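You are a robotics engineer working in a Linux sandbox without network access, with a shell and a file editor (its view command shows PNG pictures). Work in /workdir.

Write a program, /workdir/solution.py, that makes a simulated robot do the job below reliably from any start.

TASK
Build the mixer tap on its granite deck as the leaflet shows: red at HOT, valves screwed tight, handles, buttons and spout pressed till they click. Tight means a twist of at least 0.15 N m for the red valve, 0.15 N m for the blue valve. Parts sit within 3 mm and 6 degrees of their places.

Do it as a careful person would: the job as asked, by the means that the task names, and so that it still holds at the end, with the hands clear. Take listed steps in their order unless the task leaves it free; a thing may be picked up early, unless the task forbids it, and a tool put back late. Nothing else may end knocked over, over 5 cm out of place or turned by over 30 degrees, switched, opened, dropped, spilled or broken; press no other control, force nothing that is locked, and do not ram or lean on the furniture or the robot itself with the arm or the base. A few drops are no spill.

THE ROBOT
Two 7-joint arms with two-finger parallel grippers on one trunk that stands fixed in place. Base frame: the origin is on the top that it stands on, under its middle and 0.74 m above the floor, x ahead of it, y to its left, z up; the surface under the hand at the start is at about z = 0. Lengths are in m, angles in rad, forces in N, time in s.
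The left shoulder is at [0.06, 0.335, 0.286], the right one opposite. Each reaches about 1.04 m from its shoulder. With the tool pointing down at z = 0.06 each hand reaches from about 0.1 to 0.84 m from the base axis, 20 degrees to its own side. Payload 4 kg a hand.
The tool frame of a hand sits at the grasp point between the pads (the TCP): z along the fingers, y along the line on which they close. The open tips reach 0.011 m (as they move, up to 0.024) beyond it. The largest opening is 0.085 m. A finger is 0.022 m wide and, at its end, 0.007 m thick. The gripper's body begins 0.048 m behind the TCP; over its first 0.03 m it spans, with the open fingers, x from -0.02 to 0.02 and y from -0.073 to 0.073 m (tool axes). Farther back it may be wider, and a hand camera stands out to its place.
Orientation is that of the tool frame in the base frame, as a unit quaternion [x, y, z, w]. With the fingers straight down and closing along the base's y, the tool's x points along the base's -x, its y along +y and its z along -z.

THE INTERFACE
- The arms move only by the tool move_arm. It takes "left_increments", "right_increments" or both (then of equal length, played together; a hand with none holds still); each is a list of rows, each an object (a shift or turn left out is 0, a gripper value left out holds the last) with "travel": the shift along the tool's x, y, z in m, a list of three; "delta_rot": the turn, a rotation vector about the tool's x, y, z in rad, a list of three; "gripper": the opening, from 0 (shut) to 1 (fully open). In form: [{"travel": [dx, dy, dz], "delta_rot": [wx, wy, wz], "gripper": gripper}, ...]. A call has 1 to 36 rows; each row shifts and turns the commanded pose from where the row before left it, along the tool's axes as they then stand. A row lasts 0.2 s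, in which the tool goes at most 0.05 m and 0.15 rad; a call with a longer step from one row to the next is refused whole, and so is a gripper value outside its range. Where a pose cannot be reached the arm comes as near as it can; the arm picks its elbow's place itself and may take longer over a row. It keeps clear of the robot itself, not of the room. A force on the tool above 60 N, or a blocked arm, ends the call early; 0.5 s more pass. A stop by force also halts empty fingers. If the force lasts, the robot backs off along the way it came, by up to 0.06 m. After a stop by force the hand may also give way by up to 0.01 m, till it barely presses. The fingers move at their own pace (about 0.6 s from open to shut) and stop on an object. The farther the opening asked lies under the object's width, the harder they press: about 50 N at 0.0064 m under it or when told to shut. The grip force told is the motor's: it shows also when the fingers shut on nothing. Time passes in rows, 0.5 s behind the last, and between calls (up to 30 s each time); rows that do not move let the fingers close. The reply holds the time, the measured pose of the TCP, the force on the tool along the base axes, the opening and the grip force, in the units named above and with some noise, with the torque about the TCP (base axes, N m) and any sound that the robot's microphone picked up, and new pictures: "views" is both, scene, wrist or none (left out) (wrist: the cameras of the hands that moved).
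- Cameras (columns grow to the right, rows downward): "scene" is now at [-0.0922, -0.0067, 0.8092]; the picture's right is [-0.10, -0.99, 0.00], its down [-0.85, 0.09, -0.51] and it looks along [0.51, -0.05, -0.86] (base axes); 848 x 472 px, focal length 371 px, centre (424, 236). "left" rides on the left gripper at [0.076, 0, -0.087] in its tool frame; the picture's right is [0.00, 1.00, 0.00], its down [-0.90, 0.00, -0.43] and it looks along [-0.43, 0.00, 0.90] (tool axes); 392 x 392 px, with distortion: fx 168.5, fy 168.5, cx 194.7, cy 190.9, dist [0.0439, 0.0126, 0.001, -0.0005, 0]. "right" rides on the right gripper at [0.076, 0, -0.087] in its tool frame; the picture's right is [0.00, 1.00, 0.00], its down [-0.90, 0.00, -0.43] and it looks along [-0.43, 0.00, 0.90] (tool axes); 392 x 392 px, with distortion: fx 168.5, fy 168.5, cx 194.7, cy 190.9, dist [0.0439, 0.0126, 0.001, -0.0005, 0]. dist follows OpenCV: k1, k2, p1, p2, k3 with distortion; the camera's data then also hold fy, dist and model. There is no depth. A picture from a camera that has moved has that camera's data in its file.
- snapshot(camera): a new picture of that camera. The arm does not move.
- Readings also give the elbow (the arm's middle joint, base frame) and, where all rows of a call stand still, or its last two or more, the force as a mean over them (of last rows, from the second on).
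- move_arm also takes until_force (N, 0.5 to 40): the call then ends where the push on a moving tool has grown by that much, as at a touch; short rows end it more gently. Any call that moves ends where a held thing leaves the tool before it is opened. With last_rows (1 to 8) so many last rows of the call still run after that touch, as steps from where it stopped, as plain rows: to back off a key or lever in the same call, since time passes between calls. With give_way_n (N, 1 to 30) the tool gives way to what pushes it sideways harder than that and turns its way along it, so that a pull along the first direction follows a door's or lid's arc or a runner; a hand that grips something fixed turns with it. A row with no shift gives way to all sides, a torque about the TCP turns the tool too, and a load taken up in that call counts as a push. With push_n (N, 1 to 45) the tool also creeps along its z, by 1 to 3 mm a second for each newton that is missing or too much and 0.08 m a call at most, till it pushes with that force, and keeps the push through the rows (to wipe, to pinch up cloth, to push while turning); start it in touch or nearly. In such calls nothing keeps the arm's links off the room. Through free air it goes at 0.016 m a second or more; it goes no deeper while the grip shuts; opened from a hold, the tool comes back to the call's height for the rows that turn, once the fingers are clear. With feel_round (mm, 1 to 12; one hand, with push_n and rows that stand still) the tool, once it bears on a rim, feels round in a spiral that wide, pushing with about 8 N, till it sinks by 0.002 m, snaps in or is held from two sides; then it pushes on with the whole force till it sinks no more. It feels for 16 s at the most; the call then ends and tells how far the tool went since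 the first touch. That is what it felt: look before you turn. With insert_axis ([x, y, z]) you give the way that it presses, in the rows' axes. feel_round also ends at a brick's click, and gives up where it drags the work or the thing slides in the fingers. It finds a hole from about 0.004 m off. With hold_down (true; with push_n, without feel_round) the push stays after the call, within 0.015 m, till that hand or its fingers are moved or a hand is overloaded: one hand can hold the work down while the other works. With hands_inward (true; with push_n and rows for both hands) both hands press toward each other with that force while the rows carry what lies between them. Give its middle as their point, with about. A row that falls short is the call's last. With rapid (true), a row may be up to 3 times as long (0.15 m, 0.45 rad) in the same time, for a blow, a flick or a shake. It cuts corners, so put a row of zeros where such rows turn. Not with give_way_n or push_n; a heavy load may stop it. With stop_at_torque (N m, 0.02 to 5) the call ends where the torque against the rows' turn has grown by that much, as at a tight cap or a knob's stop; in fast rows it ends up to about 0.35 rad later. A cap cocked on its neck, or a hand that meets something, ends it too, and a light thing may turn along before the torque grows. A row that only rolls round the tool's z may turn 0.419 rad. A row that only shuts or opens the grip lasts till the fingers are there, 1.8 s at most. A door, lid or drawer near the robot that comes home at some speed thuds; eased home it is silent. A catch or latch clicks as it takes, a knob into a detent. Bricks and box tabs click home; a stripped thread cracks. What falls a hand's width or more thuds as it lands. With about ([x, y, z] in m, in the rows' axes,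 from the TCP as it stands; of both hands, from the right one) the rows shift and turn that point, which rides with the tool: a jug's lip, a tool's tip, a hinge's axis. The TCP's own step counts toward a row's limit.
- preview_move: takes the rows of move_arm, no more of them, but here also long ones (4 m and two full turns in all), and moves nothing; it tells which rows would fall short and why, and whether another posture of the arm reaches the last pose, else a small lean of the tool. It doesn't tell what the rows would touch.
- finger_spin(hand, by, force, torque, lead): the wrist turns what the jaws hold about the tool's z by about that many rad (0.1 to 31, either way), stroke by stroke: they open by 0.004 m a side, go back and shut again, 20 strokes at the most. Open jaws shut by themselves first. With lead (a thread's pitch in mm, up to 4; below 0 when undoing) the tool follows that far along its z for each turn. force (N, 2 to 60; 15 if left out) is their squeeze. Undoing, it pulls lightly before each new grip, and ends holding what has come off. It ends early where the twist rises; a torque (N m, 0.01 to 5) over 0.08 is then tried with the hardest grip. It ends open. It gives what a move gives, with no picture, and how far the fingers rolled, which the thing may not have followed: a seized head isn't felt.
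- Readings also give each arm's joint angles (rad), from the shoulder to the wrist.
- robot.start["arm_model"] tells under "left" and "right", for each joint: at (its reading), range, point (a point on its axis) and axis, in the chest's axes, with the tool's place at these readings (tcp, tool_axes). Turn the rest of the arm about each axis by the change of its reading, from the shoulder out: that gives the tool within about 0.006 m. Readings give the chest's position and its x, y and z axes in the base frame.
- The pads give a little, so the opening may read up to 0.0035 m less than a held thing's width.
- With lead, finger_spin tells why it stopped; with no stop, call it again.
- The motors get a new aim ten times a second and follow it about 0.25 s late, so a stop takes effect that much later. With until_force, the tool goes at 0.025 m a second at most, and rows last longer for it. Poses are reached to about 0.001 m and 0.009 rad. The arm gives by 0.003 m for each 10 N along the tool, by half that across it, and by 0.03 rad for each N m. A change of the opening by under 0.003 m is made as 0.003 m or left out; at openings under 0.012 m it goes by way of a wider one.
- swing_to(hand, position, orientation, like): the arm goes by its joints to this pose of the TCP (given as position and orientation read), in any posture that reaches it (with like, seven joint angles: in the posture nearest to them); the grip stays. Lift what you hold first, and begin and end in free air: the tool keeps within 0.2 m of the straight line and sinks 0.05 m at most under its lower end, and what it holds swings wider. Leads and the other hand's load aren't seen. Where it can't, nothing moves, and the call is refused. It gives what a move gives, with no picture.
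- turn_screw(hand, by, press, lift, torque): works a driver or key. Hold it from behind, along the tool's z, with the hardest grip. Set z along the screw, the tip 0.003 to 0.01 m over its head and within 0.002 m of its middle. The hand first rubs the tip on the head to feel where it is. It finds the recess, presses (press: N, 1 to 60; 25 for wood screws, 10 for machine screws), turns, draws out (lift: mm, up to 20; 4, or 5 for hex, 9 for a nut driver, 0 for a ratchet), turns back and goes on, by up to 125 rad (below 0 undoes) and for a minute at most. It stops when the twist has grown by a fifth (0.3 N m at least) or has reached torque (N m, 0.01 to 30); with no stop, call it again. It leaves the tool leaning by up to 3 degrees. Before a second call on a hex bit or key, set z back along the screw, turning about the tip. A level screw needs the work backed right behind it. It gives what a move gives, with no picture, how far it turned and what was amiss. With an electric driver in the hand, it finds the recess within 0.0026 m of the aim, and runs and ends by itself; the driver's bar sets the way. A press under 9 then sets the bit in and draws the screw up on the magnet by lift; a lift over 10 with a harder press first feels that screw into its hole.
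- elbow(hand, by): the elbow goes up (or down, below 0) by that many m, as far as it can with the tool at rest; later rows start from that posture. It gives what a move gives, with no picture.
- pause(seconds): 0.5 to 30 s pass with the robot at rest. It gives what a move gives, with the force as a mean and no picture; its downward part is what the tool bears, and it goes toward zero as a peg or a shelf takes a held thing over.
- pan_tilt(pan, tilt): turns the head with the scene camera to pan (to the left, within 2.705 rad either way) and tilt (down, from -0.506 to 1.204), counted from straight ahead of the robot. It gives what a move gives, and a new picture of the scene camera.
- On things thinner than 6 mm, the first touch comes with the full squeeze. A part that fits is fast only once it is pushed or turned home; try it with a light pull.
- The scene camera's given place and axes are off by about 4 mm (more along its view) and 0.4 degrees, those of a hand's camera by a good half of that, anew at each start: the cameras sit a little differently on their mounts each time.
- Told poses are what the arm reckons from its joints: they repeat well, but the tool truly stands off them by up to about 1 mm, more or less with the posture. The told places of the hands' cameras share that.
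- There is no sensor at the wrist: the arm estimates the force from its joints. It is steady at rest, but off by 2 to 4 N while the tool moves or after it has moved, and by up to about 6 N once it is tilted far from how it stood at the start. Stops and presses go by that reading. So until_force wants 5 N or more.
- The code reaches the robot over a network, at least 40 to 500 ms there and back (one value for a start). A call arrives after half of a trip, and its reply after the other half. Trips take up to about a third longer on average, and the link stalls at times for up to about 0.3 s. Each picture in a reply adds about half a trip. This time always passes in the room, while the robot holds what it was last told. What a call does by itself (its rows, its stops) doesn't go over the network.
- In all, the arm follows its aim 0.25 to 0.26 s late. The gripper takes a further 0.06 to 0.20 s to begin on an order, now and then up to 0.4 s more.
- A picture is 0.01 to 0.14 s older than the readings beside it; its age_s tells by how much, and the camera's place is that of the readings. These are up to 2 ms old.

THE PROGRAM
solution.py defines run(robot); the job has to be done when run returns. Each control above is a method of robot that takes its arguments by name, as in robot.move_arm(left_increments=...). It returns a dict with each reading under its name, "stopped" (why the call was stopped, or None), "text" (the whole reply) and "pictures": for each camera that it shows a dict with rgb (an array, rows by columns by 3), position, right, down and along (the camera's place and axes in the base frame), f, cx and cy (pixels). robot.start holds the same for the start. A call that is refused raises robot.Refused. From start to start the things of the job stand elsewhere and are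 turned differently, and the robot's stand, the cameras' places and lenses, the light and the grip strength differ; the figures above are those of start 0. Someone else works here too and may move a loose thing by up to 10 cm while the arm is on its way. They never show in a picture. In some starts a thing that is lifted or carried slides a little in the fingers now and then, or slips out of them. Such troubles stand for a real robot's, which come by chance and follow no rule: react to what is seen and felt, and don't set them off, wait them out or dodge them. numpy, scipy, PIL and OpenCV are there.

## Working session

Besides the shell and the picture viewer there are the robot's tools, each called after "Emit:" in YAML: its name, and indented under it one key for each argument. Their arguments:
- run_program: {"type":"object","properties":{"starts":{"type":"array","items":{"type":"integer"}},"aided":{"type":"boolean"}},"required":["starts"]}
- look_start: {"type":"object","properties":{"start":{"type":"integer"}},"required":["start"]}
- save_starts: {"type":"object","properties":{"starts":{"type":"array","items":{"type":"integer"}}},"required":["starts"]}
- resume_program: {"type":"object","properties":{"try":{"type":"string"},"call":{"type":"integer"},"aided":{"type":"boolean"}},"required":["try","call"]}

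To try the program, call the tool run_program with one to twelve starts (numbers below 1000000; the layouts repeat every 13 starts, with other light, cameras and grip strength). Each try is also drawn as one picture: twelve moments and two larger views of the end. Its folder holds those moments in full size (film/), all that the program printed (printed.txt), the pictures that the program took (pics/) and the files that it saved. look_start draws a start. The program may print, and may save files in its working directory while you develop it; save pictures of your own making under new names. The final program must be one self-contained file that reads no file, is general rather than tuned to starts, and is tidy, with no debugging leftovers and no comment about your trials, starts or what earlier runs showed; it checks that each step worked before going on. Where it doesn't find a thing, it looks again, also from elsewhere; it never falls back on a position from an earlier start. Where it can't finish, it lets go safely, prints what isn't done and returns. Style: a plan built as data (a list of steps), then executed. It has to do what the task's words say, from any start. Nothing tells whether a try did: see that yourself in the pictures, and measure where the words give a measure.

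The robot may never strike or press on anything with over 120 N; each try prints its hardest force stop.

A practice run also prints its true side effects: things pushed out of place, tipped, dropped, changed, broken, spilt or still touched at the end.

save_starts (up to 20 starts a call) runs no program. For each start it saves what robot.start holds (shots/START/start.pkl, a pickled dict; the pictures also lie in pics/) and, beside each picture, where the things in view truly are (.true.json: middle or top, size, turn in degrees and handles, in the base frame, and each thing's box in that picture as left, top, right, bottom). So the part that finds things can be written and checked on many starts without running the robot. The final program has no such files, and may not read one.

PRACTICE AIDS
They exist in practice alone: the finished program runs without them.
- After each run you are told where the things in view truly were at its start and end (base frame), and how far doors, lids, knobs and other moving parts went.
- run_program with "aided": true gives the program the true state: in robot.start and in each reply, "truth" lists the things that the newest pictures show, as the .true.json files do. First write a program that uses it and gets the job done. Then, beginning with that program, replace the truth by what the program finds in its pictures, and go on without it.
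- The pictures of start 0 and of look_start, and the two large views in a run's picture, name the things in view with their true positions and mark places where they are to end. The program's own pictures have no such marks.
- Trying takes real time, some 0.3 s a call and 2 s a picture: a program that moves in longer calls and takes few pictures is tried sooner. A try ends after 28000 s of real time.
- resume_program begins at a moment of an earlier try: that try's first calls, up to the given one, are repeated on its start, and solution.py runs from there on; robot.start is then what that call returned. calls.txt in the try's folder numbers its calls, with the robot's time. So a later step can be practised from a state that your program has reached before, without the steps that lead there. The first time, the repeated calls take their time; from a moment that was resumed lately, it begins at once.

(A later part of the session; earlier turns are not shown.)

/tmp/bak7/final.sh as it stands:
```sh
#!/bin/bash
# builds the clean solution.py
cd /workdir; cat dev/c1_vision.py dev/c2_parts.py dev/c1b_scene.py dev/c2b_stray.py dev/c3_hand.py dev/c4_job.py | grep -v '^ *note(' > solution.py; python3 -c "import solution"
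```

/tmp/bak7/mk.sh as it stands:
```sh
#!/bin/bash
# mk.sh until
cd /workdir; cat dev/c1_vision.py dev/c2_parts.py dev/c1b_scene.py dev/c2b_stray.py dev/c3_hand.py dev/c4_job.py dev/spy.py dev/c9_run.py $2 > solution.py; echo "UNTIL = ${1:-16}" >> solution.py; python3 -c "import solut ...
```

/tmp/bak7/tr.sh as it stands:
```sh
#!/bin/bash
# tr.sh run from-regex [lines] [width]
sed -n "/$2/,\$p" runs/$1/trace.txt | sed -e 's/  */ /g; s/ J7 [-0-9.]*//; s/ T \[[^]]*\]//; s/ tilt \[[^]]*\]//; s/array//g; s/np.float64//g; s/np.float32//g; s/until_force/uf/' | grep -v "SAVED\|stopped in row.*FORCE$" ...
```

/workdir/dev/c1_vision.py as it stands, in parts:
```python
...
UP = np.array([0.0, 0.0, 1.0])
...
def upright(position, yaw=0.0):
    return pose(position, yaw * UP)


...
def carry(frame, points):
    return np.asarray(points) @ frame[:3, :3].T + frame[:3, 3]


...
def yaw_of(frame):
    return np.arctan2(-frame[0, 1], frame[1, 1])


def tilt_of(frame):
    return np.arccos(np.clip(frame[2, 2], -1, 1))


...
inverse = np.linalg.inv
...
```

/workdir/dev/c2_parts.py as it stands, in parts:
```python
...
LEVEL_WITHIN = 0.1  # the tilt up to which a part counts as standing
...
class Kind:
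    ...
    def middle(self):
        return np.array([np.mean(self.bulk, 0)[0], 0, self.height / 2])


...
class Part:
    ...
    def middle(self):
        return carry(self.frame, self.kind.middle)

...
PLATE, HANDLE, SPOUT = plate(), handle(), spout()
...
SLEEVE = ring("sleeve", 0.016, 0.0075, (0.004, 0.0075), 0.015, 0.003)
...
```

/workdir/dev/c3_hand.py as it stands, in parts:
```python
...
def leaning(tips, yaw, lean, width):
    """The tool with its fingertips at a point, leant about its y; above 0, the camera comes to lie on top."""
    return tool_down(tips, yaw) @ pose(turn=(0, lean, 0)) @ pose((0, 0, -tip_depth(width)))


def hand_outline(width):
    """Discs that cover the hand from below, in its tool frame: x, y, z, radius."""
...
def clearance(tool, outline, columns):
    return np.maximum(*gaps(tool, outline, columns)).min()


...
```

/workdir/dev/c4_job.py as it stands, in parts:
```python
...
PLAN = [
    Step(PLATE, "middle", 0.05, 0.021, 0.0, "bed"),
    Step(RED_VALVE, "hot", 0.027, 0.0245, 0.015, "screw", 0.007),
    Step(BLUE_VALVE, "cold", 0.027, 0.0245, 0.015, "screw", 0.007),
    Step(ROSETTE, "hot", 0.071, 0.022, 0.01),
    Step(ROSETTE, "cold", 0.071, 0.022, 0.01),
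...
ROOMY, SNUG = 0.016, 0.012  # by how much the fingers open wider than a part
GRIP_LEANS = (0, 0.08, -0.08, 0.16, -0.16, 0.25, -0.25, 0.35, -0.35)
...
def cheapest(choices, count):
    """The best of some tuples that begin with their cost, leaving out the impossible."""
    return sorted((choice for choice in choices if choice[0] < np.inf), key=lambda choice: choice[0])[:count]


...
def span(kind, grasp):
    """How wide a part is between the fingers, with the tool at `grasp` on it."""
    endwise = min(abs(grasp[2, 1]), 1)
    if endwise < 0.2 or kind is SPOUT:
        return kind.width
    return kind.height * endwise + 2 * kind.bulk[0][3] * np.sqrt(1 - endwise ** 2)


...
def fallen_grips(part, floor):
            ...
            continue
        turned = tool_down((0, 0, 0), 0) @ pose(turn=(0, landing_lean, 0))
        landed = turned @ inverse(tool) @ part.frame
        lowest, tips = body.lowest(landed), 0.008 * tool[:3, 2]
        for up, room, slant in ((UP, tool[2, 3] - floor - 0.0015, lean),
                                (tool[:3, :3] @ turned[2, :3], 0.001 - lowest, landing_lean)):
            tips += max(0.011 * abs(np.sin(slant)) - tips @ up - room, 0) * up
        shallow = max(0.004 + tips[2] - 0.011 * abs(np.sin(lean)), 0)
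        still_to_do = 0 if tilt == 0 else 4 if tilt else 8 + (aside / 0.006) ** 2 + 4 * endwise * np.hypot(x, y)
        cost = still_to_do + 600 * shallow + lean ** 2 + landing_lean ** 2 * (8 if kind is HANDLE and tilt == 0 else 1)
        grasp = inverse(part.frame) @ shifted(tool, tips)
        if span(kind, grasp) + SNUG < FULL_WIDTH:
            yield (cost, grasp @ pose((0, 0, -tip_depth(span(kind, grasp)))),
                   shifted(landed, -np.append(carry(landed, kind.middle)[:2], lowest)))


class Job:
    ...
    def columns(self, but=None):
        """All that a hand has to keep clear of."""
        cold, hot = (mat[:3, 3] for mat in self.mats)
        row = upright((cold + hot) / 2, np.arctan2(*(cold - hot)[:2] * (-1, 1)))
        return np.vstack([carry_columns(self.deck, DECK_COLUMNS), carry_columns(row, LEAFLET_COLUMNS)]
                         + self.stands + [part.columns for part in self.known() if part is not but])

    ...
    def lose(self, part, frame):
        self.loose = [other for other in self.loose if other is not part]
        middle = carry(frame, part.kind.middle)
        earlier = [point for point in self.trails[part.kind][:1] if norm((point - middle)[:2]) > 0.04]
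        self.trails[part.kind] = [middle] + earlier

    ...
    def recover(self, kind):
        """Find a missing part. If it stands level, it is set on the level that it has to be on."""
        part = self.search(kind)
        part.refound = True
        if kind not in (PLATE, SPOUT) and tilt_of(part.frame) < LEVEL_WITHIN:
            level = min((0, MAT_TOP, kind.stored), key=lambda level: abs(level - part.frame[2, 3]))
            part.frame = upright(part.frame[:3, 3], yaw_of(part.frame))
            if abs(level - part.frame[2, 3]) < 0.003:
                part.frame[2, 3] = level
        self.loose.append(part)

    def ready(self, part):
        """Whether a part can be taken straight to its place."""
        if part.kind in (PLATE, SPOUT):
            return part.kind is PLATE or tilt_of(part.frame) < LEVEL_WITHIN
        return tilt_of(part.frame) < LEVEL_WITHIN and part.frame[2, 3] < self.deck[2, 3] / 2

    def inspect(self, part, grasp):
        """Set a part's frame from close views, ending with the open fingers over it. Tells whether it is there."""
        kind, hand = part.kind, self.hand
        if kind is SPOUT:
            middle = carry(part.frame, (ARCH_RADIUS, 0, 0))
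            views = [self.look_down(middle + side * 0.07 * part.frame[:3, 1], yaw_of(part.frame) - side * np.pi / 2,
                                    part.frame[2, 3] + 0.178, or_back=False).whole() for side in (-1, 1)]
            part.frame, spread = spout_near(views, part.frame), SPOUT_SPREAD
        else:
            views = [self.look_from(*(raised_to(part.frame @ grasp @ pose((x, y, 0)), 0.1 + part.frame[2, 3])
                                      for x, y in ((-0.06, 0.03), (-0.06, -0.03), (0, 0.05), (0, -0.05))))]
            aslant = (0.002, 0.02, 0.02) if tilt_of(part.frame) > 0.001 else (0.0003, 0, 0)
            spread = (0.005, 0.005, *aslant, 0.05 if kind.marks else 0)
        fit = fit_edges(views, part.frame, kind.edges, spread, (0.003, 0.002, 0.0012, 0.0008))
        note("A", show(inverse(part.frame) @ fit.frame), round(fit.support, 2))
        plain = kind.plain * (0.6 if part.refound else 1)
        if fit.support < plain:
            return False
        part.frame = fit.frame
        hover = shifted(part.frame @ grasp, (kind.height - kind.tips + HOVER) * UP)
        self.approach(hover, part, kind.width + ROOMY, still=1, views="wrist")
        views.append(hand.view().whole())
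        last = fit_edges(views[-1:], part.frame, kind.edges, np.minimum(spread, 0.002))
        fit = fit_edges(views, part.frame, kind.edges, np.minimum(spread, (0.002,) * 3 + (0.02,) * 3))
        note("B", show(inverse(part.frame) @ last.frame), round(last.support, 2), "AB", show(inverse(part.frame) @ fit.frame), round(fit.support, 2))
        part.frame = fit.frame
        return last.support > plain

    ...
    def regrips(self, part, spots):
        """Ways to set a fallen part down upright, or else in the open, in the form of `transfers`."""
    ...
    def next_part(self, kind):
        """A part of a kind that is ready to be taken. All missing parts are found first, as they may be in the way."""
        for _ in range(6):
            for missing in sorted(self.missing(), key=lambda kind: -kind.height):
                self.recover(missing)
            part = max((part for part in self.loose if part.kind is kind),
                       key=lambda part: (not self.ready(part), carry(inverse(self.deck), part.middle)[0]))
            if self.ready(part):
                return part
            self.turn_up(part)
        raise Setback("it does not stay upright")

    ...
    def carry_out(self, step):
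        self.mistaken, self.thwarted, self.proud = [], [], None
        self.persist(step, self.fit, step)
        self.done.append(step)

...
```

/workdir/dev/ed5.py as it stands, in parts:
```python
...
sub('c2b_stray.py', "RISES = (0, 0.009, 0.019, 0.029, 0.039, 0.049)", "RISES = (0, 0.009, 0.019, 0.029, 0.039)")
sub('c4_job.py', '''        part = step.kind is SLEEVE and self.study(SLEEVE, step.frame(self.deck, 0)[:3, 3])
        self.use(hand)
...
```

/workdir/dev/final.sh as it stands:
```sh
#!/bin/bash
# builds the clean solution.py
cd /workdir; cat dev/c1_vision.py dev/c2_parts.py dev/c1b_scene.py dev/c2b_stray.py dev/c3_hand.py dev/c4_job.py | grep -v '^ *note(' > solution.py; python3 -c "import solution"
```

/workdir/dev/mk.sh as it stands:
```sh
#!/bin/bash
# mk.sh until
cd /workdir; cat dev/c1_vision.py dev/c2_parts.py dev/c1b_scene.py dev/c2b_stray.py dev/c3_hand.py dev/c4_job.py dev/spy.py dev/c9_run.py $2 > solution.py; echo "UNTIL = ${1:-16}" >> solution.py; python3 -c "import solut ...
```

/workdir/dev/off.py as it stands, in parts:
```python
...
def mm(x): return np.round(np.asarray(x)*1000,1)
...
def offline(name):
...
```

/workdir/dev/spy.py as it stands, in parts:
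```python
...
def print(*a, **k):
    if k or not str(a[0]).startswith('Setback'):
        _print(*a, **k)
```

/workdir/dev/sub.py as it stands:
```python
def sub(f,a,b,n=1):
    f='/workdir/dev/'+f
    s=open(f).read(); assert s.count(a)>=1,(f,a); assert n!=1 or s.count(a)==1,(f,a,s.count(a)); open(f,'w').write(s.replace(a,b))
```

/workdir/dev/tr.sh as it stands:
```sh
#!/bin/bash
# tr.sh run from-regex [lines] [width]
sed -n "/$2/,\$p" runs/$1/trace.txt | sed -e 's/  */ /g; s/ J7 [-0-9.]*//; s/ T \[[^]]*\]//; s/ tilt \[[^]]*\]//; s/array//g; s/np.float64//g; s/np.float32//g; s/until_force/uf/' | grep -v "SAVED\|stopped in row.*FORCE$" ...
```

Emit:
resume_program:
  try: "045_start113"
  call: 358
  aided: true

```text
start 113: the program ran to its end; ended at 912 s after 65 calls; force stops 0; side effects: none; picture: runs/047_start113/film.png
truly, at the start (base frame, m): granite tap deck middle [0.452, -0.141, 0.062], turned 128.0 degrees; cover plate middle [0.722, -0.363, 0.022], turned -133.0 degrees; flat rosette middle [0.701, -0.191, 0.014], turned 137.0 degrees; bell shroud middle [0.387, 0.129, 0.024], turned 135.0 degrees; spline sleeve middle [0.339, 0.177, 0.017], turned 135.0 degrees; flat rosette middle [0.651, -0.247, 0.014], turned 137.0 degrees; bell shroud middle [0.338, 0.079, 0.024], turned 135.0 degrees; spline sleeve middle [0.297, 0.134, 0.017], turned 135.0 degrees; tall spout collar middle [0.603, -0.315, 0.024], turned 137.0 degrees; spout bush middle [0.582, -0.39, 0.014], turned 137.0 degrees; red valve middle [0.701, -0.289, 0.04], turned 137.0 degrees; cross handle middle [0.279, 0.032, 0.026], turned 135.0 degrees; red button middle [0.251, 0.18, 0.018], turned 135.0 degrees; blue valve middle [0.749, -0.238, 0.04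], turned 137.0 degrees; cross handle middle [0.223, -0.025, 0.026], turned 135.0 degrees; blue button middle [0.291, 0.221, 0.018], turned 135.0 degrees
truly, at the end (base frame, m): granite tap deck middle [0.452, -0.141, 0.062], turned 128.0 degrees; cover plate middle [0.453, -0.141, 0.078], turned 128.0 degrees; flat rosette middle [0.507, -0.212, 0.088], turned 67.0 degrees; bell shroud middle [0.507, -0.212, 0.108], turned 37.0 degrees; flat rosette middle [0.397, -0.07, 0.088], turned -142.0 degrees; bell shroud middle [0.397, -0.07, 0.108], turned -172.0 degrees; spline sleeve middle [0.398, -0.07, 0.131], turned -165.0 degrees; tall spout collar middle [0.603, -0.315, 0.024], turned 137.0 degrees; spout bush middle [0.582, -0.39, 0.014], turned 138.0 degrees; cross handle middle [0.279, 0.032, 0.026], turned 135.0 degrees; red button middle [0.251, 0.18, 0.018], turned 135.0 degrees; blue valve middle [0.397, -0.07, 0.116], turned -143.0 degrees; cross handle middle [0.223, -0.025, 0.026], turned 135.0 degrees; blue button middle [0.291, 0.221, 0.018], turned 135.0 degrees; swan neck spout middle [0.16, 0.082, 0.091], turned 135.0 degrees; mixer tap leaflet middle [0.26, -0.292, 0.133], turned 134.0 degrees
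resumed /workdir/state/046_start113_358.npy 0.0
```

Emit:
resume_program:
  try: "045_start108"
  call: 333
  aided: true

```text
start 108: the program ran to its end; ended at 967 s after 147 calls; force stops 0; side effects: none; picture: runs/048_start108/film.png
truly, at the start (base frame, m): granite tap deck middle [0.429, -0.1, 0.062], turned 137.0 degrees; cover plate middle [0.739, -0.392, 0.022], turned -135.0 degrees; flat rosette middle [0.726, -0.22, 0.014], turned 135.0 degrees; bell shroud middle [0.387, 0.129, 0.024], turned 135.0 degrees; spline sleeve middle [0.339, 0.177, 0.017], turned 135.0 degrees; flat rosette middle [0.673, -0.273, 0.014], turned 135.0 degrees; bell shroud middle [0.338, 0.079, 0.024], turned 135.0 degrees; spline sleeve middle [0.297, 0.134, 0.017], turned 135.0 degrees; tall spout collar middle [0.623, -0.339, 0.024], turned 135.0 degrees; spout bush middle [0.598, -0.413, 0.014], turned 135.0 degrees; red valve middle [0.722, -0.318, 0.04], turned 135.0 degrees; cross handle middle [0.279, 0.032, 0.026], turned 135.0 degrees; red button middle [0.251, 0.18, 0.018], turned 135.0 degrees; blue valve middle [0.771, -0.269, 0.04], turned 135.0 degrees; cross handle middle [0.223, -0.025, 0.026], turned 135.0 degrees; blue button middle [0.291, 0.221, 0.018], turned 135.0 degrees
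truly, at the end (base frame, m): granite tap deck middle [0.429, -0.1, 0.062], turned 137.0 degrees; cover plate middle [0.43, -0.099, 0.078], turned 138.0 degrees; flat rosette middle [0.496, -0.16, 0.088], turned 77.0 degrees; bell shroud middle [0.496, -0.16, 0.108], turned 47.0 degrees; flat rosette middle [0.363, -0.038, 0.088], turned 108.0 degrees; bell shroud middle [0.363, -0.039, 0.108], turned 138.0 degrees; spline sleeve middle [0.331, 0.017, 0.008], turned 170.0 degrees; tall spout collar middle [0.623, -0.339, 0.024], turned 135.0 degrees; spout bush middle [0.587, -0.39, 0.014], turned 128.0 degrees; cross handle middle [0.279, 0.032, 0.026], turned 135.0 degrees; red button middle [0.251, 0.18, 0.018], turned 135.0 degrees; blue valve middle [0.363, -0.039, 0.116], turned 93.0 degrees; cross handle middle [0.223, -0.025, 0.026], turned 135.0 degrees; blue button middle [0.291, 0.221, 0.018], turned 135.0 degrees; swan neck spout middle [0.16, 0.082, 0.091], turned 135.0 degrees; mixer tap leaflet middle [0.257, -0.285, 0.133], turned 136.0 degrees
resumed /workdir/state/045_start108_333.npy 0.0003999999999999698
ry_out(step)
    ~~~~~~~~~~~~~^^^^^^
  File "solution.py", line 2198, in carry_out
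    self.persist(step, self.fit, step)
    ~~~~~~~~~~~~^^^^^^^^^^^^^^^^^^^^^^
  File "solution.py", line 2185, in persist
    raise Stuck(f"{aim}, after {TRIES} tries")
<run_path>.Stuck: sleeve (cold), after 14 tries
```

```bash
cd /workdir; for r in 047_start113 048_start108; do dev/tr.sh $r "===== sleeve .cold" 2000 150 | grep -v "^[0-9]* [0-9.]* [LR] " | head -40; done
```

```text
===== sleeve (cold)
plan right cost 0.21 lean 0.0 0.0 to tilt 0 [397.5 -69.5 123.8] room 19.0
A [-1.4 0.8 0. ] r[0. 0. 0.] 0.96
B [ 0.1 -0.1 0. ] r[-0. 0. -0.] 0.82 AB [ 0.1 -0.1 0. ] r[ 0. 0. -0.] 0.88
truth TRUE [ 0.2 -0.2 -0. ] yaw 0 tilt 0
dropped 10
deck [-0.4 0. -0.2] r[ 0. 0. -0.3]
seen 0.5
study [397.2 -69.7 123.8] 4 ((0.77), 0, ([392.1, -57.9, 131.6]), 'TRUE [-0.1 -0.1 -0.6] yaw 1 tilt 0')
SETBACK it slipped out of the fingers
plan left cost 1.95 lean 0.23 0.23 to tilt 0 [390. 27. 0.] room 2.3
study [390.5 26.2 0. ] 4 ((0.68), 0, ([391. , 26.2, 8.5]), 'TRUE [-1. -0.2 -0.5] yaw 3 tilt 0')
plan left cost 0.48 lean 0.0 0.0 to tilt 0 [397.2 -69.7 123.8] room 2.2
A [ 0. -0.1 -0. ] r[-0. -0. 0.] 0.75
B [ 1. -0.4 0. ] r[0. 0. 0.] 0.32 AB [-0. 0. 0.] r[0. 0. 0.] 0.48
truth TRUE [-1. -0.1 -0. ] yaw 3 tilt 0
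deck [ 0.6 -0.7 -0.2] r[ 0. 0. -0.7]
foot 49.5
proud -0.5
deck [ 0.2 0.2 -0.4] r[-0. -0. -0.6]
seen 0.48
touched 48.7
pressed -1.3
===== sleeve (cold)
plan right cost 0.2 lean 0.0 -0.0 to tilt 0 [363.6 -38.7 122.4] room 18.1
A [ 0. -0.8 -0. ] r[-0. -0. 0.] 0.91
B [ 0.4 0.2 -0. ] r[ 0. -0. -0.] 0.85 AB [ 0.1 0.1 -0.3] r[-0. -0. -0.] 0.8
truth TRUE [-0.3 -0.1 0.3] yaw 0 tilt 0
 >> heard: thud
dropped 11
deck [-0.4 0.4 0.5] r[-0. -0. -0.3]
seen 0.45
study [363.1 -38.7 122.4] 4 ((0.28), 91, ([373.2, -64.8, 166. ]), 'TRUE [ 35.4 -151.7 -29.3] yaw -31 tilt 0')
touched 45.0
pressed -14.2
SETBACK it is not in its place
study [350.4 -6.1 72.4] 4 ((0.24), 51, ([389.3, -2.8, 90.5]), 'TRUE [ 26.2 -16.2 -98.2] yaw 24 tilt 0')
study [297.1 134.3 0. ] 4 ((0.0), 88, ([235.9, 172.2, 17.5]), 'TRUE [ 3.7 43.9 -176.9] yaw 35 tilt 0')
new [([333., 18., 0.])]
study [333. 18. 0.] 4 ((0.45), 0, ([331.1, 16.3, 7.4]), 'TRUE [-0.1 0.7 0.6] yaw -10 tilt 0')
plan left cost 18.57 lean 0.34 0.34 to tilt 0 [363.1 -38.7 122.4] room -3.1
A [ 0. 0.5 -0. ] r[-0. 0. 0.] 0.71
SETBACK the hand met something on its way down
plan right cost 19.31 lean -0.34 -0.34 to tilt 0 [363.1 -38.7 122.4] room -3.1
A [ 0.3 -0.1 -0. ] r[0. 0. 0.] 0.74
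SETBACK the hand met something on its way down
plan right cost 20.79 lean -0.25 -0.25 to tilt 0 [363.1 -38.7 122.4] room -8.1
A [-0.3 0. -0. ] r[ 0. -0. 0.] 0.77
SETBACK the hand met something on its way down
plan left cost 21.87 lean 0.34 0.34 to tilt 0 [363.1 -38.7 122.4] room -9.2
A [ 0.3 -0.4 -0. ] r[-0. -0. 0.] 0.7
SETBACK the hand met something on its way down
plan left cost 21.69 lean 0.34 0.34 to tilt 0 [363.1 -38.7 122.4] room -3.4
A [-0.8 0.3 -0. ] r[-0. 0. 0.] 0.74
SETBACK the hand met something on its way down
plan right cost 7.02 lean -0.34 -0.34 to tilt 0 [363.1 -38.7 122.4] room -2.5
A [ 0.7 -0.6 -0. ] r[ 0. -0. -0.] 0.77
SETBACK the hand met something on its way down
plan right cost 23.81 lean -0.25 -0.25 to tilt 0 [363.1 -38.7 122.4] room -8.1
A [-0.3 0.4 -0. ] r[ 0. -0. -0.] 0.82
SETBACK the hand met something on its way down
plan right cost 9.84 lean -0.34 -0.34 to tilt 0 [363.1 -38.7 122.4] room -3.0
A [ 0.1 -0. -0. ] r[0. 0. 0.] 0.86
```

```bash
cd /workdir; dev/tr.sh 048_start108 "cost 18.57" 12 170; sed -n 1,58p dev/c3_hand.py; cat > dev/t_108.py <<'E'
from off import *
job = offline('045_start108_333')
job.loose=[p for p in job.loose if p.kind is not SLEEVE]
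part=Part(SLEEVE, upright((0.3311,0.0163,0)), refound=True)
print(mm(carry(inverse(job.deck),part.middle)))
spots=[(np.array((0.36,0.16,0.009)),0.05),(np.array((0.32,0.13,0.009)),0.05)]
for cost,hand,grasp,frame in cheapest(job.regrips(part,spots),400)[::25]:
    t=part.frame@grasp
    print(round(cost,2),hand.side,'lean',round(t[2,0],2),mm(grasp[:3,3]),'room',mm(clearance(t,hand_outline(span(SLEEVE,grasp)+SNUG),job.columns())))
E
cd dev; python3 t_108.py
```

```text
plan left cost 18.57 lean 0.34 0.34 to tilt 0 [363.1 -38.7 122.4] room -3.1
391 820.9 L 17 [85.0] [259.9 22.9 99.3] yaw 150.1 F [2.6, -1.2, 2.6] w 0.0852 0.0 pic21 
A [ 0. 0.5 -0. ] r[-0. 0. 0.] 0.71
392 822.4 L 4 [31.0] [323.5 20.4 99.6] yaw 150.0 F [2.4, -0.6, 2.7] w 0.0308 0.1 
393 823.8 L 10 {'uf': 12} [323.5 20.6 92.3] yaw 150.1 F [1.0, 0.3, 4.5] w 0.0308 0.0 
394 825.2 L 4 [323.6 20.8 141.8] yaw 150.0 F [2.7, -1.6, 2.7] w 0.0308 0.1 
SETBACK the hand met something on its way down
395 827.0 L 6 [323.9 20.2 379.6] yaw 150.0 F [1.9, -1.9, 1.3] w 0.0308 0.1 
396 833.8 L swing_to [420.1 539.9 399.9] yaw 118.6 F [2.5, -1.8, 1.1] w 0.0308 0.0 
plan right cost 19.31 lean -0.34 -0.34 to tilt 0 [363.1 -38.7 122.4] room -3.1
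399 838.5 R 15 [85.0] [385.4 18. 170.4] yaw -29.9 F [-3.2, 0.2, 3.4] w 0.0852 0.0 pic22 
A [ 0.3 -0.1 -0. ] r[0. 0. 0.] 0.74


# ----------------------------------------------------------------------------------------------
# A hand
# ----------------------------------------------------------------------------------------------

FULL_WIDTH = 0.085
TOOL_LENGTH = 0.31  # from the wrist to the TCP
CAMERA_BEHIND = 0.076
ARM_STIFFNESS = 1400  # N / m, where it is least
HARDEST_STOP = 40  # N
REACH = (0.255, 0.705)  # from the shoulder to the wrist, with the elbow clear of its stops
ROLL_RANGE = 2.5  # how far the hand may roll either way from looking at its own shoulder
LEANS = sorted(np.arange(-0.8, 0.81, 0.02), key=abs)
PARK_POSTURE = [-0.5, 0.25, 0.0, 1.35, 0.0, 1.55, 1.57]
STILL = {"travel": [0, 0, 0]}
RACKS = (0, 0, 0.03, 2.0)  # a column that takes in the bench, the mats and the racks on them


def tip_depth(width):
    """How far the fingertips reach beyond the TCP at an opening."""
    return np.sqrt(0.05715 ** 2 - (width / 2 - 0.0049) ** 2) - 0.0317


def leaning(tips, yaw, lean, width):
    """The tool with its fingertips at a point, leant about its y; above 0, the camera comes to lie on top."""
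    return tool_down(tips, yaw) @ pose(turn=(0, lean, 0)) @ pose((0, 0, -tip_depth(width)))


def hand_outline(width):
    """Discs that cover the hand from below, in its tool frame: x, y, z, radius."""
    tip, side = tip_depth(width), width / 2
    finger = [(x, side + 0.0035, tip, 0.004) for x in (-0.007, 0.007)]
    finger += [(x, side + 0.006, tip - 0.015, 0.006) for x in (-0.005, 0.005)]
    finger += [(0, side + 0.013, tip - 0.032, 0.013), (0, 0.035 + side / 2, -0.02, 0.015),
               (0, 0.047 + side / 4, -0.04, 0.016)]
    body = [(0, 0, -0.048, 0.025), (0, 0, -0.078, 0.046), (0.085, 0, -0.08, 0.02), (0.04, 0, -0.13, 0.06),
            (0, 0, -0.19, 0.05), (0, 0, -0.25, 0.06), (0, 0, -0.31, 0.06)]
    return np.vstack([finger, np.multiply(finger, (1, -1, 1, 1)), body])


def gaps(tool, outline, columns):
    """How far each disc of an outline lies beside, and how far over, each upright column."""
    discs = carry_columns(tool, outline)[:, None]
    beside = norm(discs[..., :2] - columns[:, :2], axis=2) - discs[..., 3] - columns[:, 3]
    return beside, discs[..., 2] - discs[..., 3] * np.sin(tilt_of(tool)) - columns[:, 2]


def clearance(tool, outline, columns):
    return np.maximum(*gaps(tool, outline, columns)).min()


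def lifted_clear(tool, outline, columns, margin=0.012):
    beside, over = gaps(tool, outline, columns)
    return shifted(tool, np.max(margin - over, where=beside < margin, initial=0) * UP)


def between(start, goal, share):
[ 18.6 151.2 -64.4]
14.68 right lean -0.25 [-8.2  4.7 37.9] room -0.8
14.89 right lean -0.25 [-8.2  4.7 37.9] room -0.8
15.06 right lean -0.25 [-8.2  4.7 37.9] room -0.8
15.14 left lean 0.23 [-7.9  4.5 37.8] room -1.5
15.24 right lean 0.23 [-7.9  4.5 37.8] room -1.5
15.3 right lean 0.35 [-9.6  5.6 38.1] room -1.3
15.44 right lean 0.35 [-9.6  5.6 38.1] room -1.3
15.51 right lean 0.23 [-7.9  4.5 37.8] room -1.5
15.81 left lean 0.46 [-11.3   6.5  38.1] room -2.5
16.08 right lean 0.46 [-11.3   6.5  38.1] room -2.5
16.39 left lean 0.46 [-11.3   6.5  38.1] room -2.5
16.57 left lean 0.11 [-10.4   6.   37. ] room -1.1
16.72 left lean 0.23 [-12.2   7.   37.8] room -0.8
16.8 left lean 0.11 [-10.4   6.   37. ] room -1.1
16.95 right lean 0.23 [-12.2   7.   37.8] room -0.8
17.08 right lean -0.13 [-10.7   6.2  37.1] room -0.4
```

```bash
cd /workdir/dev; cat > ed6.py <<'E'
from sub import sub
sub('c4_job.py', '''        still_to_do = 0 if tilt == 0 else 4 if tilt else 8 + (aside / 0.006) ** 2 + 4 * endwise * np.hypot(x, y)
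        cost = still_to_do + 600 * shallow + lean ** 2 + landing_lean ** 2 * (8 if kind is HANDLE and tilt == 0 else 1)
''', '''        stands = tilt == 0 or by_waist and tilt_of(landed) < LEVEL_WITHIN
        still_to_do = 0 if stands else 4 if tilt else 8 + 4 * endwise * np.hypot(x, y)
        awkward = (aside / 0.006) ** 2 + lean ** 2 + landing_lean ** 2 * (8 if kind is HANDLE and stands else 1)
        cost = still_to_do + awkward + 600 * shallow
''')
sub('c4_job.py', '''            part.frame = upright(part.frame[:3, 3], yaw_of(part.frame))
''', '''            part.frame = upright(part.frame[:3, 3], yaw_of(part.frame if kind.marks else self.deck))
''')
sub('c4_job.py', '''    def inspect(self, part, grasp):''', '''    def cramped(self, part):
        """Whether a small part has come to stand where the fingers have no room to come down on its middle."""
        kind, others = part.kind, self.columns(but=part)
        if not part.refound or kind in (PLATE, SPOUT):
            return False
        grasps = (leaning(kind.tips * UP, yaw, lean, kind.width) for yaw in kind.grip_yaws for lean in GRIP_LEANS)
        return all(clearance(part.frame @ grasp, hand_outline(kind.width + ROOMY), others) < 0 for grasp in grasps)

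    def inspect(self, part, grasp):''')
sub('c4_job.py', '''            if self.ready(part):
                return part
''', '''            if self.ready(part) and not self.cramped(part):
                return part
''')
E
python3 ed6.py; sed -i 's/upright((0.3311,0.0163,0))/upright((0.3311,0.0163,0),yaw_of(job.deck))/' t_108.py; echo "print(job.cramped(part))" >> t_108.py; python3 t_108.py; cd ..; grep -n -B3 "SETBACK it is not in" runs/048_start108/trace.txt runs/045_start108/trace.txt| cut -c1-120 | tail -9; sed -n '18,26p' runs/048_start108/calls.txt | cut -c1-100; head -2 runs/048_start108/calls.txt | cut -c1-200
```

```text
[ 18.6 151.2 -64.4]
6.14 right lean -0.13 [-0.   7.3 37.1] room 0.0
6.38 left lean 0.11 [-0.  2. 37.] room -2.0
6.54 left lean 0.11 [-0.  2. 37.] room -2.0
6.64 right lean 0.11 [-0.  2. 37.] room -2.0
6.74 right lean 0.11 [-0.  2. 37.] room -2.0
6.84 left lean 0.23 [-2.   8.9 37.8] room -1.5
6.9 right lean -0.13 [-0.   2.3 37.1] room -2.1
7.0 left lean 0.23 [-2.   8.9 37.8] room -1.5
7.09 right lean -0.37 [-2.5 11.2 38.2] room -1.4
7.2 right lean 0.23 [-2.   8.9 37.8] room -1.5
7.3 right lean 0.35 [-2.4 10.9 38.1] room -1.3
7.46 right lean 0.35 [-2.4 10.9 38.1] room -1.3
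7.63 left lean 0.35 [-0.  11.1 38.1] room -2.2
7.85 left lean 0.35 [-0.  11.1 38.1] room -2.2
8.1 right lean 0.46 [-2.8 12.8 38.1] room -2.5
8.49 right lean -0.13 [-2.7 12.  37.1] room -0.4
True
runs/045_start108/trace.txt-62-pressed -10.3
runs/045_start108/trace.txt-63-78 143.2 R 1  [34.0] [428.5 -99.8 131.5] yaw -159.0 tilt [-2.3  1.6] F [-1.1, 0.8, 0.5] T
runs/045_start108/trace.txt-64-79 144.2 R 2   [429.  -99.3 160.8] yaw -159.0 tilt [-2.3  1.6] F [-2.2, 1.1, 1.9] T [0.03
runs/045_start108/trace.txt:65:SETBACK it is not in its place
--
runs/045_start108/trace.txt-464-pressed -13.9
runs/045_start108/trace.txt-465-352 745.8 R 1  [11.0] [363.1 -38.4 180.7] yaw -175.5 tilt [-0.1  2. ] F [-3.2, 1.1, 1.8]
runs/045_start108/trace.txt-466-353 746.6 R 1   [363.  -38.3 191.1] yaw -175.5 tilt [-0.1  2. ] F [0.2, 0.3, 3.0] T [0.1
runs/045_start108/trace.txt:467:SETBACK it is not in its place
18 28.1 s preview_move
19 30.4 s move_arm
20 30.5 s preview_move
21 32.5 s move_arm
22 32.5 s preview_move
23 34.1 s move_arm
24 34.1 s preview_move
25 35.9 s move_arm
26 40.9 s preview_move
1 0.9 s move_arm
2 4.5 s swing_to
```

```bash
cd /workdir; grep -B2 "SETBACK it is not in" runs/048_start108/trace.txt | cut -c1-100; cat > dev/x9.py <<'E'


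STATE = '045_start108_333'


def experiment(job):
    step = PLAN[len(job.done)]
    part = next(p for p in job.loose if p.kind is SLEEVE)
    job.lose(part, part.frame)
    job.lose(part, upright((0.3504, -0.0061, 0.1)))
    job.hand = job.hands[1]
    job.hand.aim = job.hand.tool
    job.carry_out(step)
E
dev/mk.sh 9 dev/x9.py
```

```text
360 762.4 R 1  [11.0] [363.1 -38.4 181.2] yaw -176.0 tilt [-1.9 -4.1] F [-2.5, 0.8, 1.5] T [0.09, -0
361 763.1 R 1   [363.  -39.6 191.2] yaw -175.6 tilt [1.9 2.1] F [-2.1, 0.9, 3.4] T [0.07, -0.33, -0.
SETBACK it is not in its place
```

Emit:
resume_program:
  try: "048_start108"
  call: 361
  aided: true

```text
start 108: the program ran to its end; ended at 933 s after 82 calls; force stops 0; side effects: none; picture: runs/049_start108/film.png
truly, at the start (base frame, m): granite tap deck middle [0.429, -0.1, 0.062], turned 137.0 degrees; cover plate middle [0.739, -0.392, 0.022], turned -135.0 degrees; flat rosette middle [0.726, -0.22, 0.014], turned 135.0 degrees; bell shroud middle [0.387, 0.129, 0.024], turned 135.0 degrees; spline sleeve middle [0.339, 0.177, 0.017], turned 135.0 degrees; flat rosette middle [0.673, -0.273, 0.014], turned 135.0 degrees; bell shroud middle [0.338, 0.079, 0.024], turned 135.0 degrees; spline sleeve middle [0.297, 0.134, 0.017], turned 135.0 degrees; tall spout collar middle [0.623, -0.339, 0.024], turned 135.0 degrees; spout bush middle [0.598, -0.413, 0.014], turned 135.0 degrees; red valve middle [0.722, -0.318, 0.04], turned 135.0 degrees; cross handle middle [0.279, 0.032, 0.026], turned 135.0 degrees; red button middle [0.251, 0.18, 0.018], turned 135.0 degrees; blue valve middle [0.771, -0.269, 0.04], turned 135.0 degrees; cross handle middle [0.223, -0.025, 0.026], turned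 135.0 degrees; blue button middle [0.291, 0.221, 0.018], turned 135.0 degrees
truly, at the end (base frame, m): granite tap deck middle [0.429, -0.1, 0.062], turned 137.0 degrees; cover plate middle [0.43, -0.099, 0.078], turned 138.0 degrees; flat rosette middle [0.496, -0.16, 0.088], turned 77.0 degrees; bell shroud middle [0.496, -0.16, 0.108], turned 47.0 degrees; flat rosette middle [0.363, -0.038, 0.088], turned 108.0 degrees; bell shroud middle [0.363, -0.039, 0.108], turned 138.0 degrees; spline sleeve middle [0.362, -0.039, 0.131], turned -5.0 degrees; tall spout collar middle [0.623, -0.339, 0.024], turned 135.0 degrees; spout bush middle [0.587, -0.39, 0.014], turned 128.0 degrees; cross handle middle [0.279, 0.032, 0.026], turned 135.0 degrees; red button middle [0.251, 0.18, 0.018], turned 135.0 degrees; cross handle middle [0.223, -0.025, 0.026], turned 135.0 degrees; blue button middle [0.291, 0.221, 0.018], turned 135.0 degrees; swan neck spout middle [0.16, 0.082, 0.091], turned 135.0 degrees; mixer tap leaflet middle [0.257, -0.285, 0.133], turned 136.0 degrees
resumed /workdir/state/045_start108_333.npy 0.1852287774618188
```

Emit:
resume_program:
  try: "045_start108"
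  call: 353
  aided: true

```text
start 108: the program ran to its end; ended at 890 s after 71 calls; force stops 0; side effects: none; picture: runs/050_start108/film.png
truly, at the start (base frame, m): granite tap deck middle [0.429, -0.1, 0.062], turned 137.0 degrees; cover plate middle [0.739, -0.392, 0.022], turned -135.0 degrees; flat rosette middle [0.726, -0.22, 0.014], turned 135.0 degrees; bell shroud middle [0.387, 0.129, 0.024], turned 135.0 degrees; spline sleeve middle [0.339, 0.177, 0.017], turned 135.0 degrees; flat rosette middle [0.673, -0.273, 0.014], turned 135.0 degrees; bell shroud middle [0.338, 0.079, 0.024], turned 135.0 degrees; spline sleeve middle [0.297, 0.134, 0.017], turned 135.0 degrees; tall spout collar middle [0.623, -0.339, 0.024], turned 135.0 degrees; spout bush middle [0.598, -0.413, 0.014], turned 135.0 degrees; red valve middle [0.722, -0.318, 0.04], turned 135.0 degrees; cross handle middle [0.279, 0.032, 0.026], turned 135.0 degrees; red button middle [0.251, 0.18, 0.018], turned 135.0 degrees; blue valve middle [0.771, -0.269, 0.04], turned 135.0 degrees; cross handle middle [0.223, -0.025, 0.026], turned 135.0 degrees; blue button middle [0.291, 0.221, 0.018], turned 135.0 degrees
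truly, at the end (base frame, m): granite tap deck middle [0.429, -0.1, 0.062], turned 137.0 degrees; cover plate middle [0.43, -0.099, 0.078], turned 138.0 degrees; flat rosette middle [0.496, -0.16, 0.088], turned 77.0 degrees; bell shroud middle [0.496, -0.16, 0.108], turned 47.0 degrees; flat rosette middle [0.363, -0.038, 0.088], turned 108.0 degrees; bell shroud middle [0.363, -0.039, 0.108], turned 138.0 degrees; spline sleeve middle [0.363, -0.039, 0.131], turned 2.0 degrees; tall spout collar middle [0.623, -0.339, 0.024], turned 135.0 degrees; spout bush middle [0.587, -0.39, 0.014], turned 128.0 degrees; cross handle middle [0.285, 0.041, 0.026], turned 146.0 degrees; red button middle [0.251, 0.18, 0.018], turned 135.0 degrees; cross handle middle [0.223, -0.025, 0.026], turned 135.0 degrees; blue button middle [0.291, 0.221, 0.018], turned 135.0 degrees; swan neck spout middle [0.16, 0.082, 0.091], turned 135.0 degrees; mixer tap leaflet middle [0.257, -0.285, 0.133], turned 136.0 degrees
resumed /workdir/state/045_start108_333.npy 0.18293138057752695
```

```bash
cd /workdir; for r in 049_start108 050_start108; do echo "## $r"; dev/tr.sh $r "." 3000 150 | grep -v "^[0-9]* [0-9.]* [LR] " | head -44; done
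```

```text
## 049_start108
study [350.4 -6.1 72.4] 4 ((0.27), 87, ([346.8, -51.6, 99.7]), 'TRUE [ 89.7 -57.2 -45.3] yaw 31 tilt 0')
study [346.8 -51.6 72.4] 4 ((0.21), 89, ([341. , -58.1, 118.7]), 'TRUE [111. 73.6 16.3] yaw -32 tilt 0')
study [296.5 134.7 0. ] 4 ((0.0), 88, ([235.6, 171.9, 16.7]), 'TRUE [ 1.8 46.3 -176.2] yaw 34 tilt 0')
new [([333., 18., 0.])]
study [333. 18. 0.] 4 ((0.44), 0, ([331. , 16.3, 7.5]), 'TRUE [-0. 0.7 0.5] yaw -10 tilt 0')
plan right cost 6.39 lean -0.13 -0.13 to tilt 0 [285. 93. 9.] room 0.4
study [284.8 92.1 0. ] 4 ((0.75), 0, ([284.4, 91.1, 17.5]), 'TRUE [-0.4 -0.1 -0.5] yaw -4 tilt 0')
plan right cost 0.21 lean 0.0 -0.0 to tilt 0 [363.6 -38.7 122.4] room 16.0
A [-0.1 0.2 -0. ] r[-0. -0. 0.] 0.92
B [ 0.1 -0. 0. ] r[0. 0. 0.] 0.89 AB [ 0. -0. 0.] r[-0. 0. 0.] 0.88
truth TRUE [-0.3 -0. -0. ] yaw 39 tilt 0
deck [-0.5 0.3 0.7] r[-0. -0. -1.6]
foot 50.6
proud 0.6
deck [ 0.3 -0. 0.4] r[-0. -0. -0.2]
seen 0.43
touched 49.4
pressed -0.7
## 050_start108
study [350.4 -6.1 72.4] 4 ((0.24), 56, ([366.8, -17.4, 81.7]), 'TRUE [ 3. -54.1 -101.9] yaw -1 tilt 0')
study [296.5 134.7 0. ] 4 ((0.0), 92, ([240.6, 166.7, 15.9]), 'TRUE [ 3.9 40. -123.7] yaw -32 tilt 0')
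new []
study [279.6 32.9 0. ] 4 ((0.43), 0, ([299.3, 51.3, 16. ]), 'TRUE [ 0.7 -0.3 1. ] yaw 13 tilt 0')
plan right cost 4.37 lean -0.13 -0.13 to tilt 0 [270. 90. 9.] room -0.8
study [270.1 89.6 0. ] 4 ((0.77), 0, ([269.8, 89.6, 17.2]), 'TRUE [ 0.2 0.4 -0.2] yaw 32 tilt 0')
plan right cost 0.26 lean 0.0 -0.0 to tilt 0 [363.6 -38.7 122.4] room 9.0
A [-0.3 0.1 -0. ] r[ 0. -0. 0.] 0.93
B [ 0.2 -0.2 0. ] r[-0. 0. 0.] 0.79 AB [ 0.1 -0. 0.1] r[-0. 0. 0.] 0.82
truth TRUE [ 0.6 0.1 -0.1] yaw -15 tilt 0
deck [-0.1 0.5 0.5] r[-0. -0. -0.1]
foot 50.7
proud 0.7
deck [-0.1 -0.1 0.5] r[ 0. 0. -0.4]
seen 0.38
touched 49.5
pressed -0.5
```

```bash
cd /workdir; cat > dev/x10.py <<'E'


STATE = '045_start115_37'


def experiment(job):
    step = PLAN[len(job.done)]
    part = next(p for p in job.loose if p.kind is PLATE)
    job.lose(part, part.frame)
    job.lose(part, upright((0.59, -0.265, 0.1)))
    job.hand = job.hands[1]
    job.hand.aim = job.hand.tool
    job.carry_out(step)
E
dev/mk.sh 9 dev/x10.py
```

```text
(no output)
```

Emit:
resume_program:
  try: "045_start115"
  call: 50
  aided: true

```text
start 115: the program ran to its end; ended at 1215 s after 491 calls; force stops 0; side effects: none; picture: runs/051_start115/film.png
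truly, at the start (base frame, m): granite tap deck middle [0.484, -0.128, 0.062], turned 128.0 degrees; cover plate middle [0.692, -0.405, 0.022], turned -137.0 degrees; flat rosette middle [0.684, -0.232, 0.014], turned 133.0 degrees; bell shroud middle [0.387, 0.058, 0.024], turned 135.0 degrees; spline sleeve middle [0.339, 0.106, 0.017], turned 135.0 degrees; flat rosette middle [0.629, -0.284, 0.014], turned 133.0 degrees; bell shroud middle [0.338, 0.009, 0.024], turned 135.0 degrees; spline sleeve middle [0.297, 0.064, 0.017], turned 135.0 degrees; tall spout collar middle [0.577, -0.348, 0.024], turned 133.0 degrees; spout bush middle [0.551, -0.422, 0.014], turned 133.0 degrees; red valve middle [0.677, -0.33, 0.04], turned 133.0 degrees; cross handle middle [0.279, -0.039, 0.026], turned 135.0 degrees; red button middle [0.251, 0.11, 0.018], turned 135.0 degrees; blue valve middle [0.728, -0.282, 0.04], turned 133.0 degrees; cross handle middle [0.223, -0.095, 0.026], turned 135.0 degrees; blue button middle [0.291, 0.15, 0.018], turned 135.0 degrees
truly, at the end (base frame, m): granite tap deck middle [0.484, -0.128, 0.062], turned 128.0 degrees; cover plate middle [0.6, -0.249, 0.016], turned -141.0 degrees; flat rosette middle [0.686, -0.236, 0.014], turned 132.0 degrees; bell shroud middle [0.387, 0.058, 0.024], turned 135.0 degrees; spline sleeve middle [0.339, 0.106, 0.017], turned 135.0 degrees; flat rosette middle [0.397, -0.258, 0.005], turned 180.0 degrees; bell shroud middle [0.338, 0.009, 0.024], turned 135.0 degrees; spline sleeve middle [0.297, 0.064, 0.017], turned 135.0 degrees; tall spout collar middle [0.577, -0.348, 0.024], turned 133.0 degrees; spout bush middle [0.551, -0.422, 0.014], turned 133.0 degrees; red valve middle [0.677,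 -0.33, 0.04], turned 133.0 degrees; cross handle middle [0.279, -0.039, 0.026], turned 135.0 degrees; red button middle [0.251, 0.11, 0.018], turned 135.0 degrees; blue valve middle [0.728, -0.282, 0.04], turned 133.0 degrees; cross handle middle [0.223, -0.095, 0.026], turned 135.0 degrees; blue button middle [0.291, 0.15, 0.018], turned 135.0 degrees
resumed /workdir/state/045_start115_37.npy 0.17402002758303425
step)
    ~~~~~~~~~~~~~^^^^^^
  File "solution.py", line 2208, in carry_out
    self.persist(step, self.fit, step)
    ~~~~~~~~~~~~^^^^^^^^^^^^^^^^^^^^^^
  File "solution.py", line 2195, in persist
    raise Stuck(f"{aim}, after {TRIES} tries")
<run_path>.Stuck: cover plate (middle), after 14 tries
```

```bash
cd /workdir; for r in 051_start115; do echo "## $r"; dev/tr.sh $r "." 3000 150 | grep -v "^[0-9]* [0-9.]* [LR] " | head -50; done
```

```text
## 051_start115
slanted [0.8 0.8 0.8 0.8 0.8 0.8 0.8 0.8]
plan right cost 3.56 lean 0.11 0.11 to tilt 0 [ 399. -258. 0.] room 2.5
SETBACK no hand can carry the cover plate
slanted [0.8 0.8 0.8 0.8 0.8 0.8 0.8 0.8]
study [ 398.8 -258.3 0. ] 4 ((0.55), 0, ([ 399.1, -258.5, 5.4]), 'TRUE [-2.1 0.5 -0.4] yaw 0 tilt 0')
SETBACK no hand can carry the cover plate
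slanted [0.8 0.8 0.8 0.8 0.8 0.8 0.8 0.8]
SETBACK no hand can carry the cover plate
slanted [0.8 0.8 0.8 0.8 0.8 0.8 0.8 0.8]
slanted [0.8 0.8 0.8 0.8 0.8 0.8 0.8 0.6]
slanted [0.7 0.7 0.7 0.7 0.7 0.7 0.7 0.7]
slanted [0.3 0.3 0.3 0.3 0.4 0.3 0.3 0.3]
slanted [0.3 0.3 0.3 0.3 0.3 0.3 0.3 0.3]
slanted [0.2 0.2 0.2 0.2 0.2 0.2 0.2 0.2]
slanted [0.1 0.2 0.1 0.1 0.1 0.1 0.1 0.1]
slanted [0.2 0.2 0.2 0.2 0.3 0.2 0.2 0.2]
slanted [0.1 0.1 0.2 0.1 0.2 0.1 0.1 0.2]
slanted [0.2 0.2 0.1 0.2 0.2 0.1 0.2 0.2]
slanted [0.2 0.1 0.2 0.2 0.2 0.1 0.2 0.2]
slanted [0.2 0.2 0.2 0.2 0.1 0.1 0.2 0.2]
slanted [0.7 0.7 0.7 0.7 0.7 0.7 0.7 0.7]
slanted [0.7 0.7 0.7 0.7 0.7 0.7 0.6 0.7]
slanted [0.7 0.7 0.7 0.7 0.7 0.7 0.7 0.7]
slanted [0.5 0.4 0.5 0.4 0.5 0.4 0.5 0.4]
slanted [0.4 0.4 0.3 0.3 0.3 0.3 0.3 0.3]
SETBACK no hand can carry the cover plate
slanted [0.8 0.8 0.8 0.8 0.8 0.8 0.8 0.8]
SETBACK no hand can carry the cover plate
slanted [0.8 0.8 0.8 0.8 0.8 0.8 0.8 0.8]
SETBACK no hand can carry the cover plate
slanted [0.8 0.8 0.8 0.8 0.8 0.8 0.8 0.8]
slanted [0.8 0.8 0.8 0.8 0.8 0.8 0.8 0.8]
slanted [0.7 0.7 0.7 0.7 0.7 0.7 0.7 0.7]
slanted [0.3 0.3 0.3 0.4 0.3 0.3 0.3 0.3]
slanted [0.3 0.3 0.3 0.4 0.3 0.4 0.3 0.3]
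slanted [0.1 0.1 0.1 0.1 0.1 0.1 0.1 0.1]
slanted [0.1 0.1 0.2 0.1 0.1 0.1 0.1 0.2]
slanted [0.2 0.2 0.2 0.2 0.2 0.2 0.2 0.2]
slanted [0.2 0.2 0.2 0.1 0.2 0.1 0.1 0.1]
slanted [0.1 0.1 0.1 0.1 0.2 0.1 0.1 0.1]
slanted [0.2 0.1 0.2 0.1 0.2 0.2 0.2 0.1]
slanted [0.2 0.2 0.1 0.2 0.2 0.1 0.2 0.1]
slanted [0.7 0.7 0.7 0.7 0.7 0.7 0.7 0.7]
slanted [0.7 0.7 0.7 0.7 0.7 0.7 0.7 0.7]
slanted [0.7 0.7 0.7 0.7 0.7 0.7 0.7 0.7]
slanted [0.4 0.5 0.6 0.4 0.6 0.5 0.4 0.4]
slanted [0.4 0.3 0.4 0.4 0.3 0.3 0.3 0.3]
SETBACK no hand can carry the cover plate
slanted [0.8 0.8 0.8 0.8 0.8 0.8 0.8 0.8]
SETBACK no hand can carry the cover plate
```

```bash
cd /workdir; dev/final.sh; awk 'length>120{print FILENAME": "FNR": "length}' solution.py; python3 -m pyflakes solution.py 2>&1 | head; wc -l solution.py; grep -n "note\|truth\|SPY\|open(" solution.py | head; sed -n 1,20p solution.py; cp solution.py dev/final_052.py
```

```text
python3.13: No module named pyflakes
2204 solution.py
import itertools
from contextlib import suppress
from dataclasses import dataclass

import cv2
import numpy as np
from scipy.ndimage import distance_transform_edt, gaussian_filter1d
from scipy.optimize import least_squares
from scipy.signal import fftconvolve
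from scipy.spatial.transform import Rotation

# ----------------------------------------------------------------------------------------------
# Poses: 4 x 4 matrices, lengths in m
# ----------------------------------------------------------------------------------------------

UP = np.array([0.0, 0.0, 1.0])
DOWNWARD = np.diag([-1.0, 1.0, -1.0, 1.0])


def pose(position=(0, 0, 0), turn=(0, 0, 0)):
```

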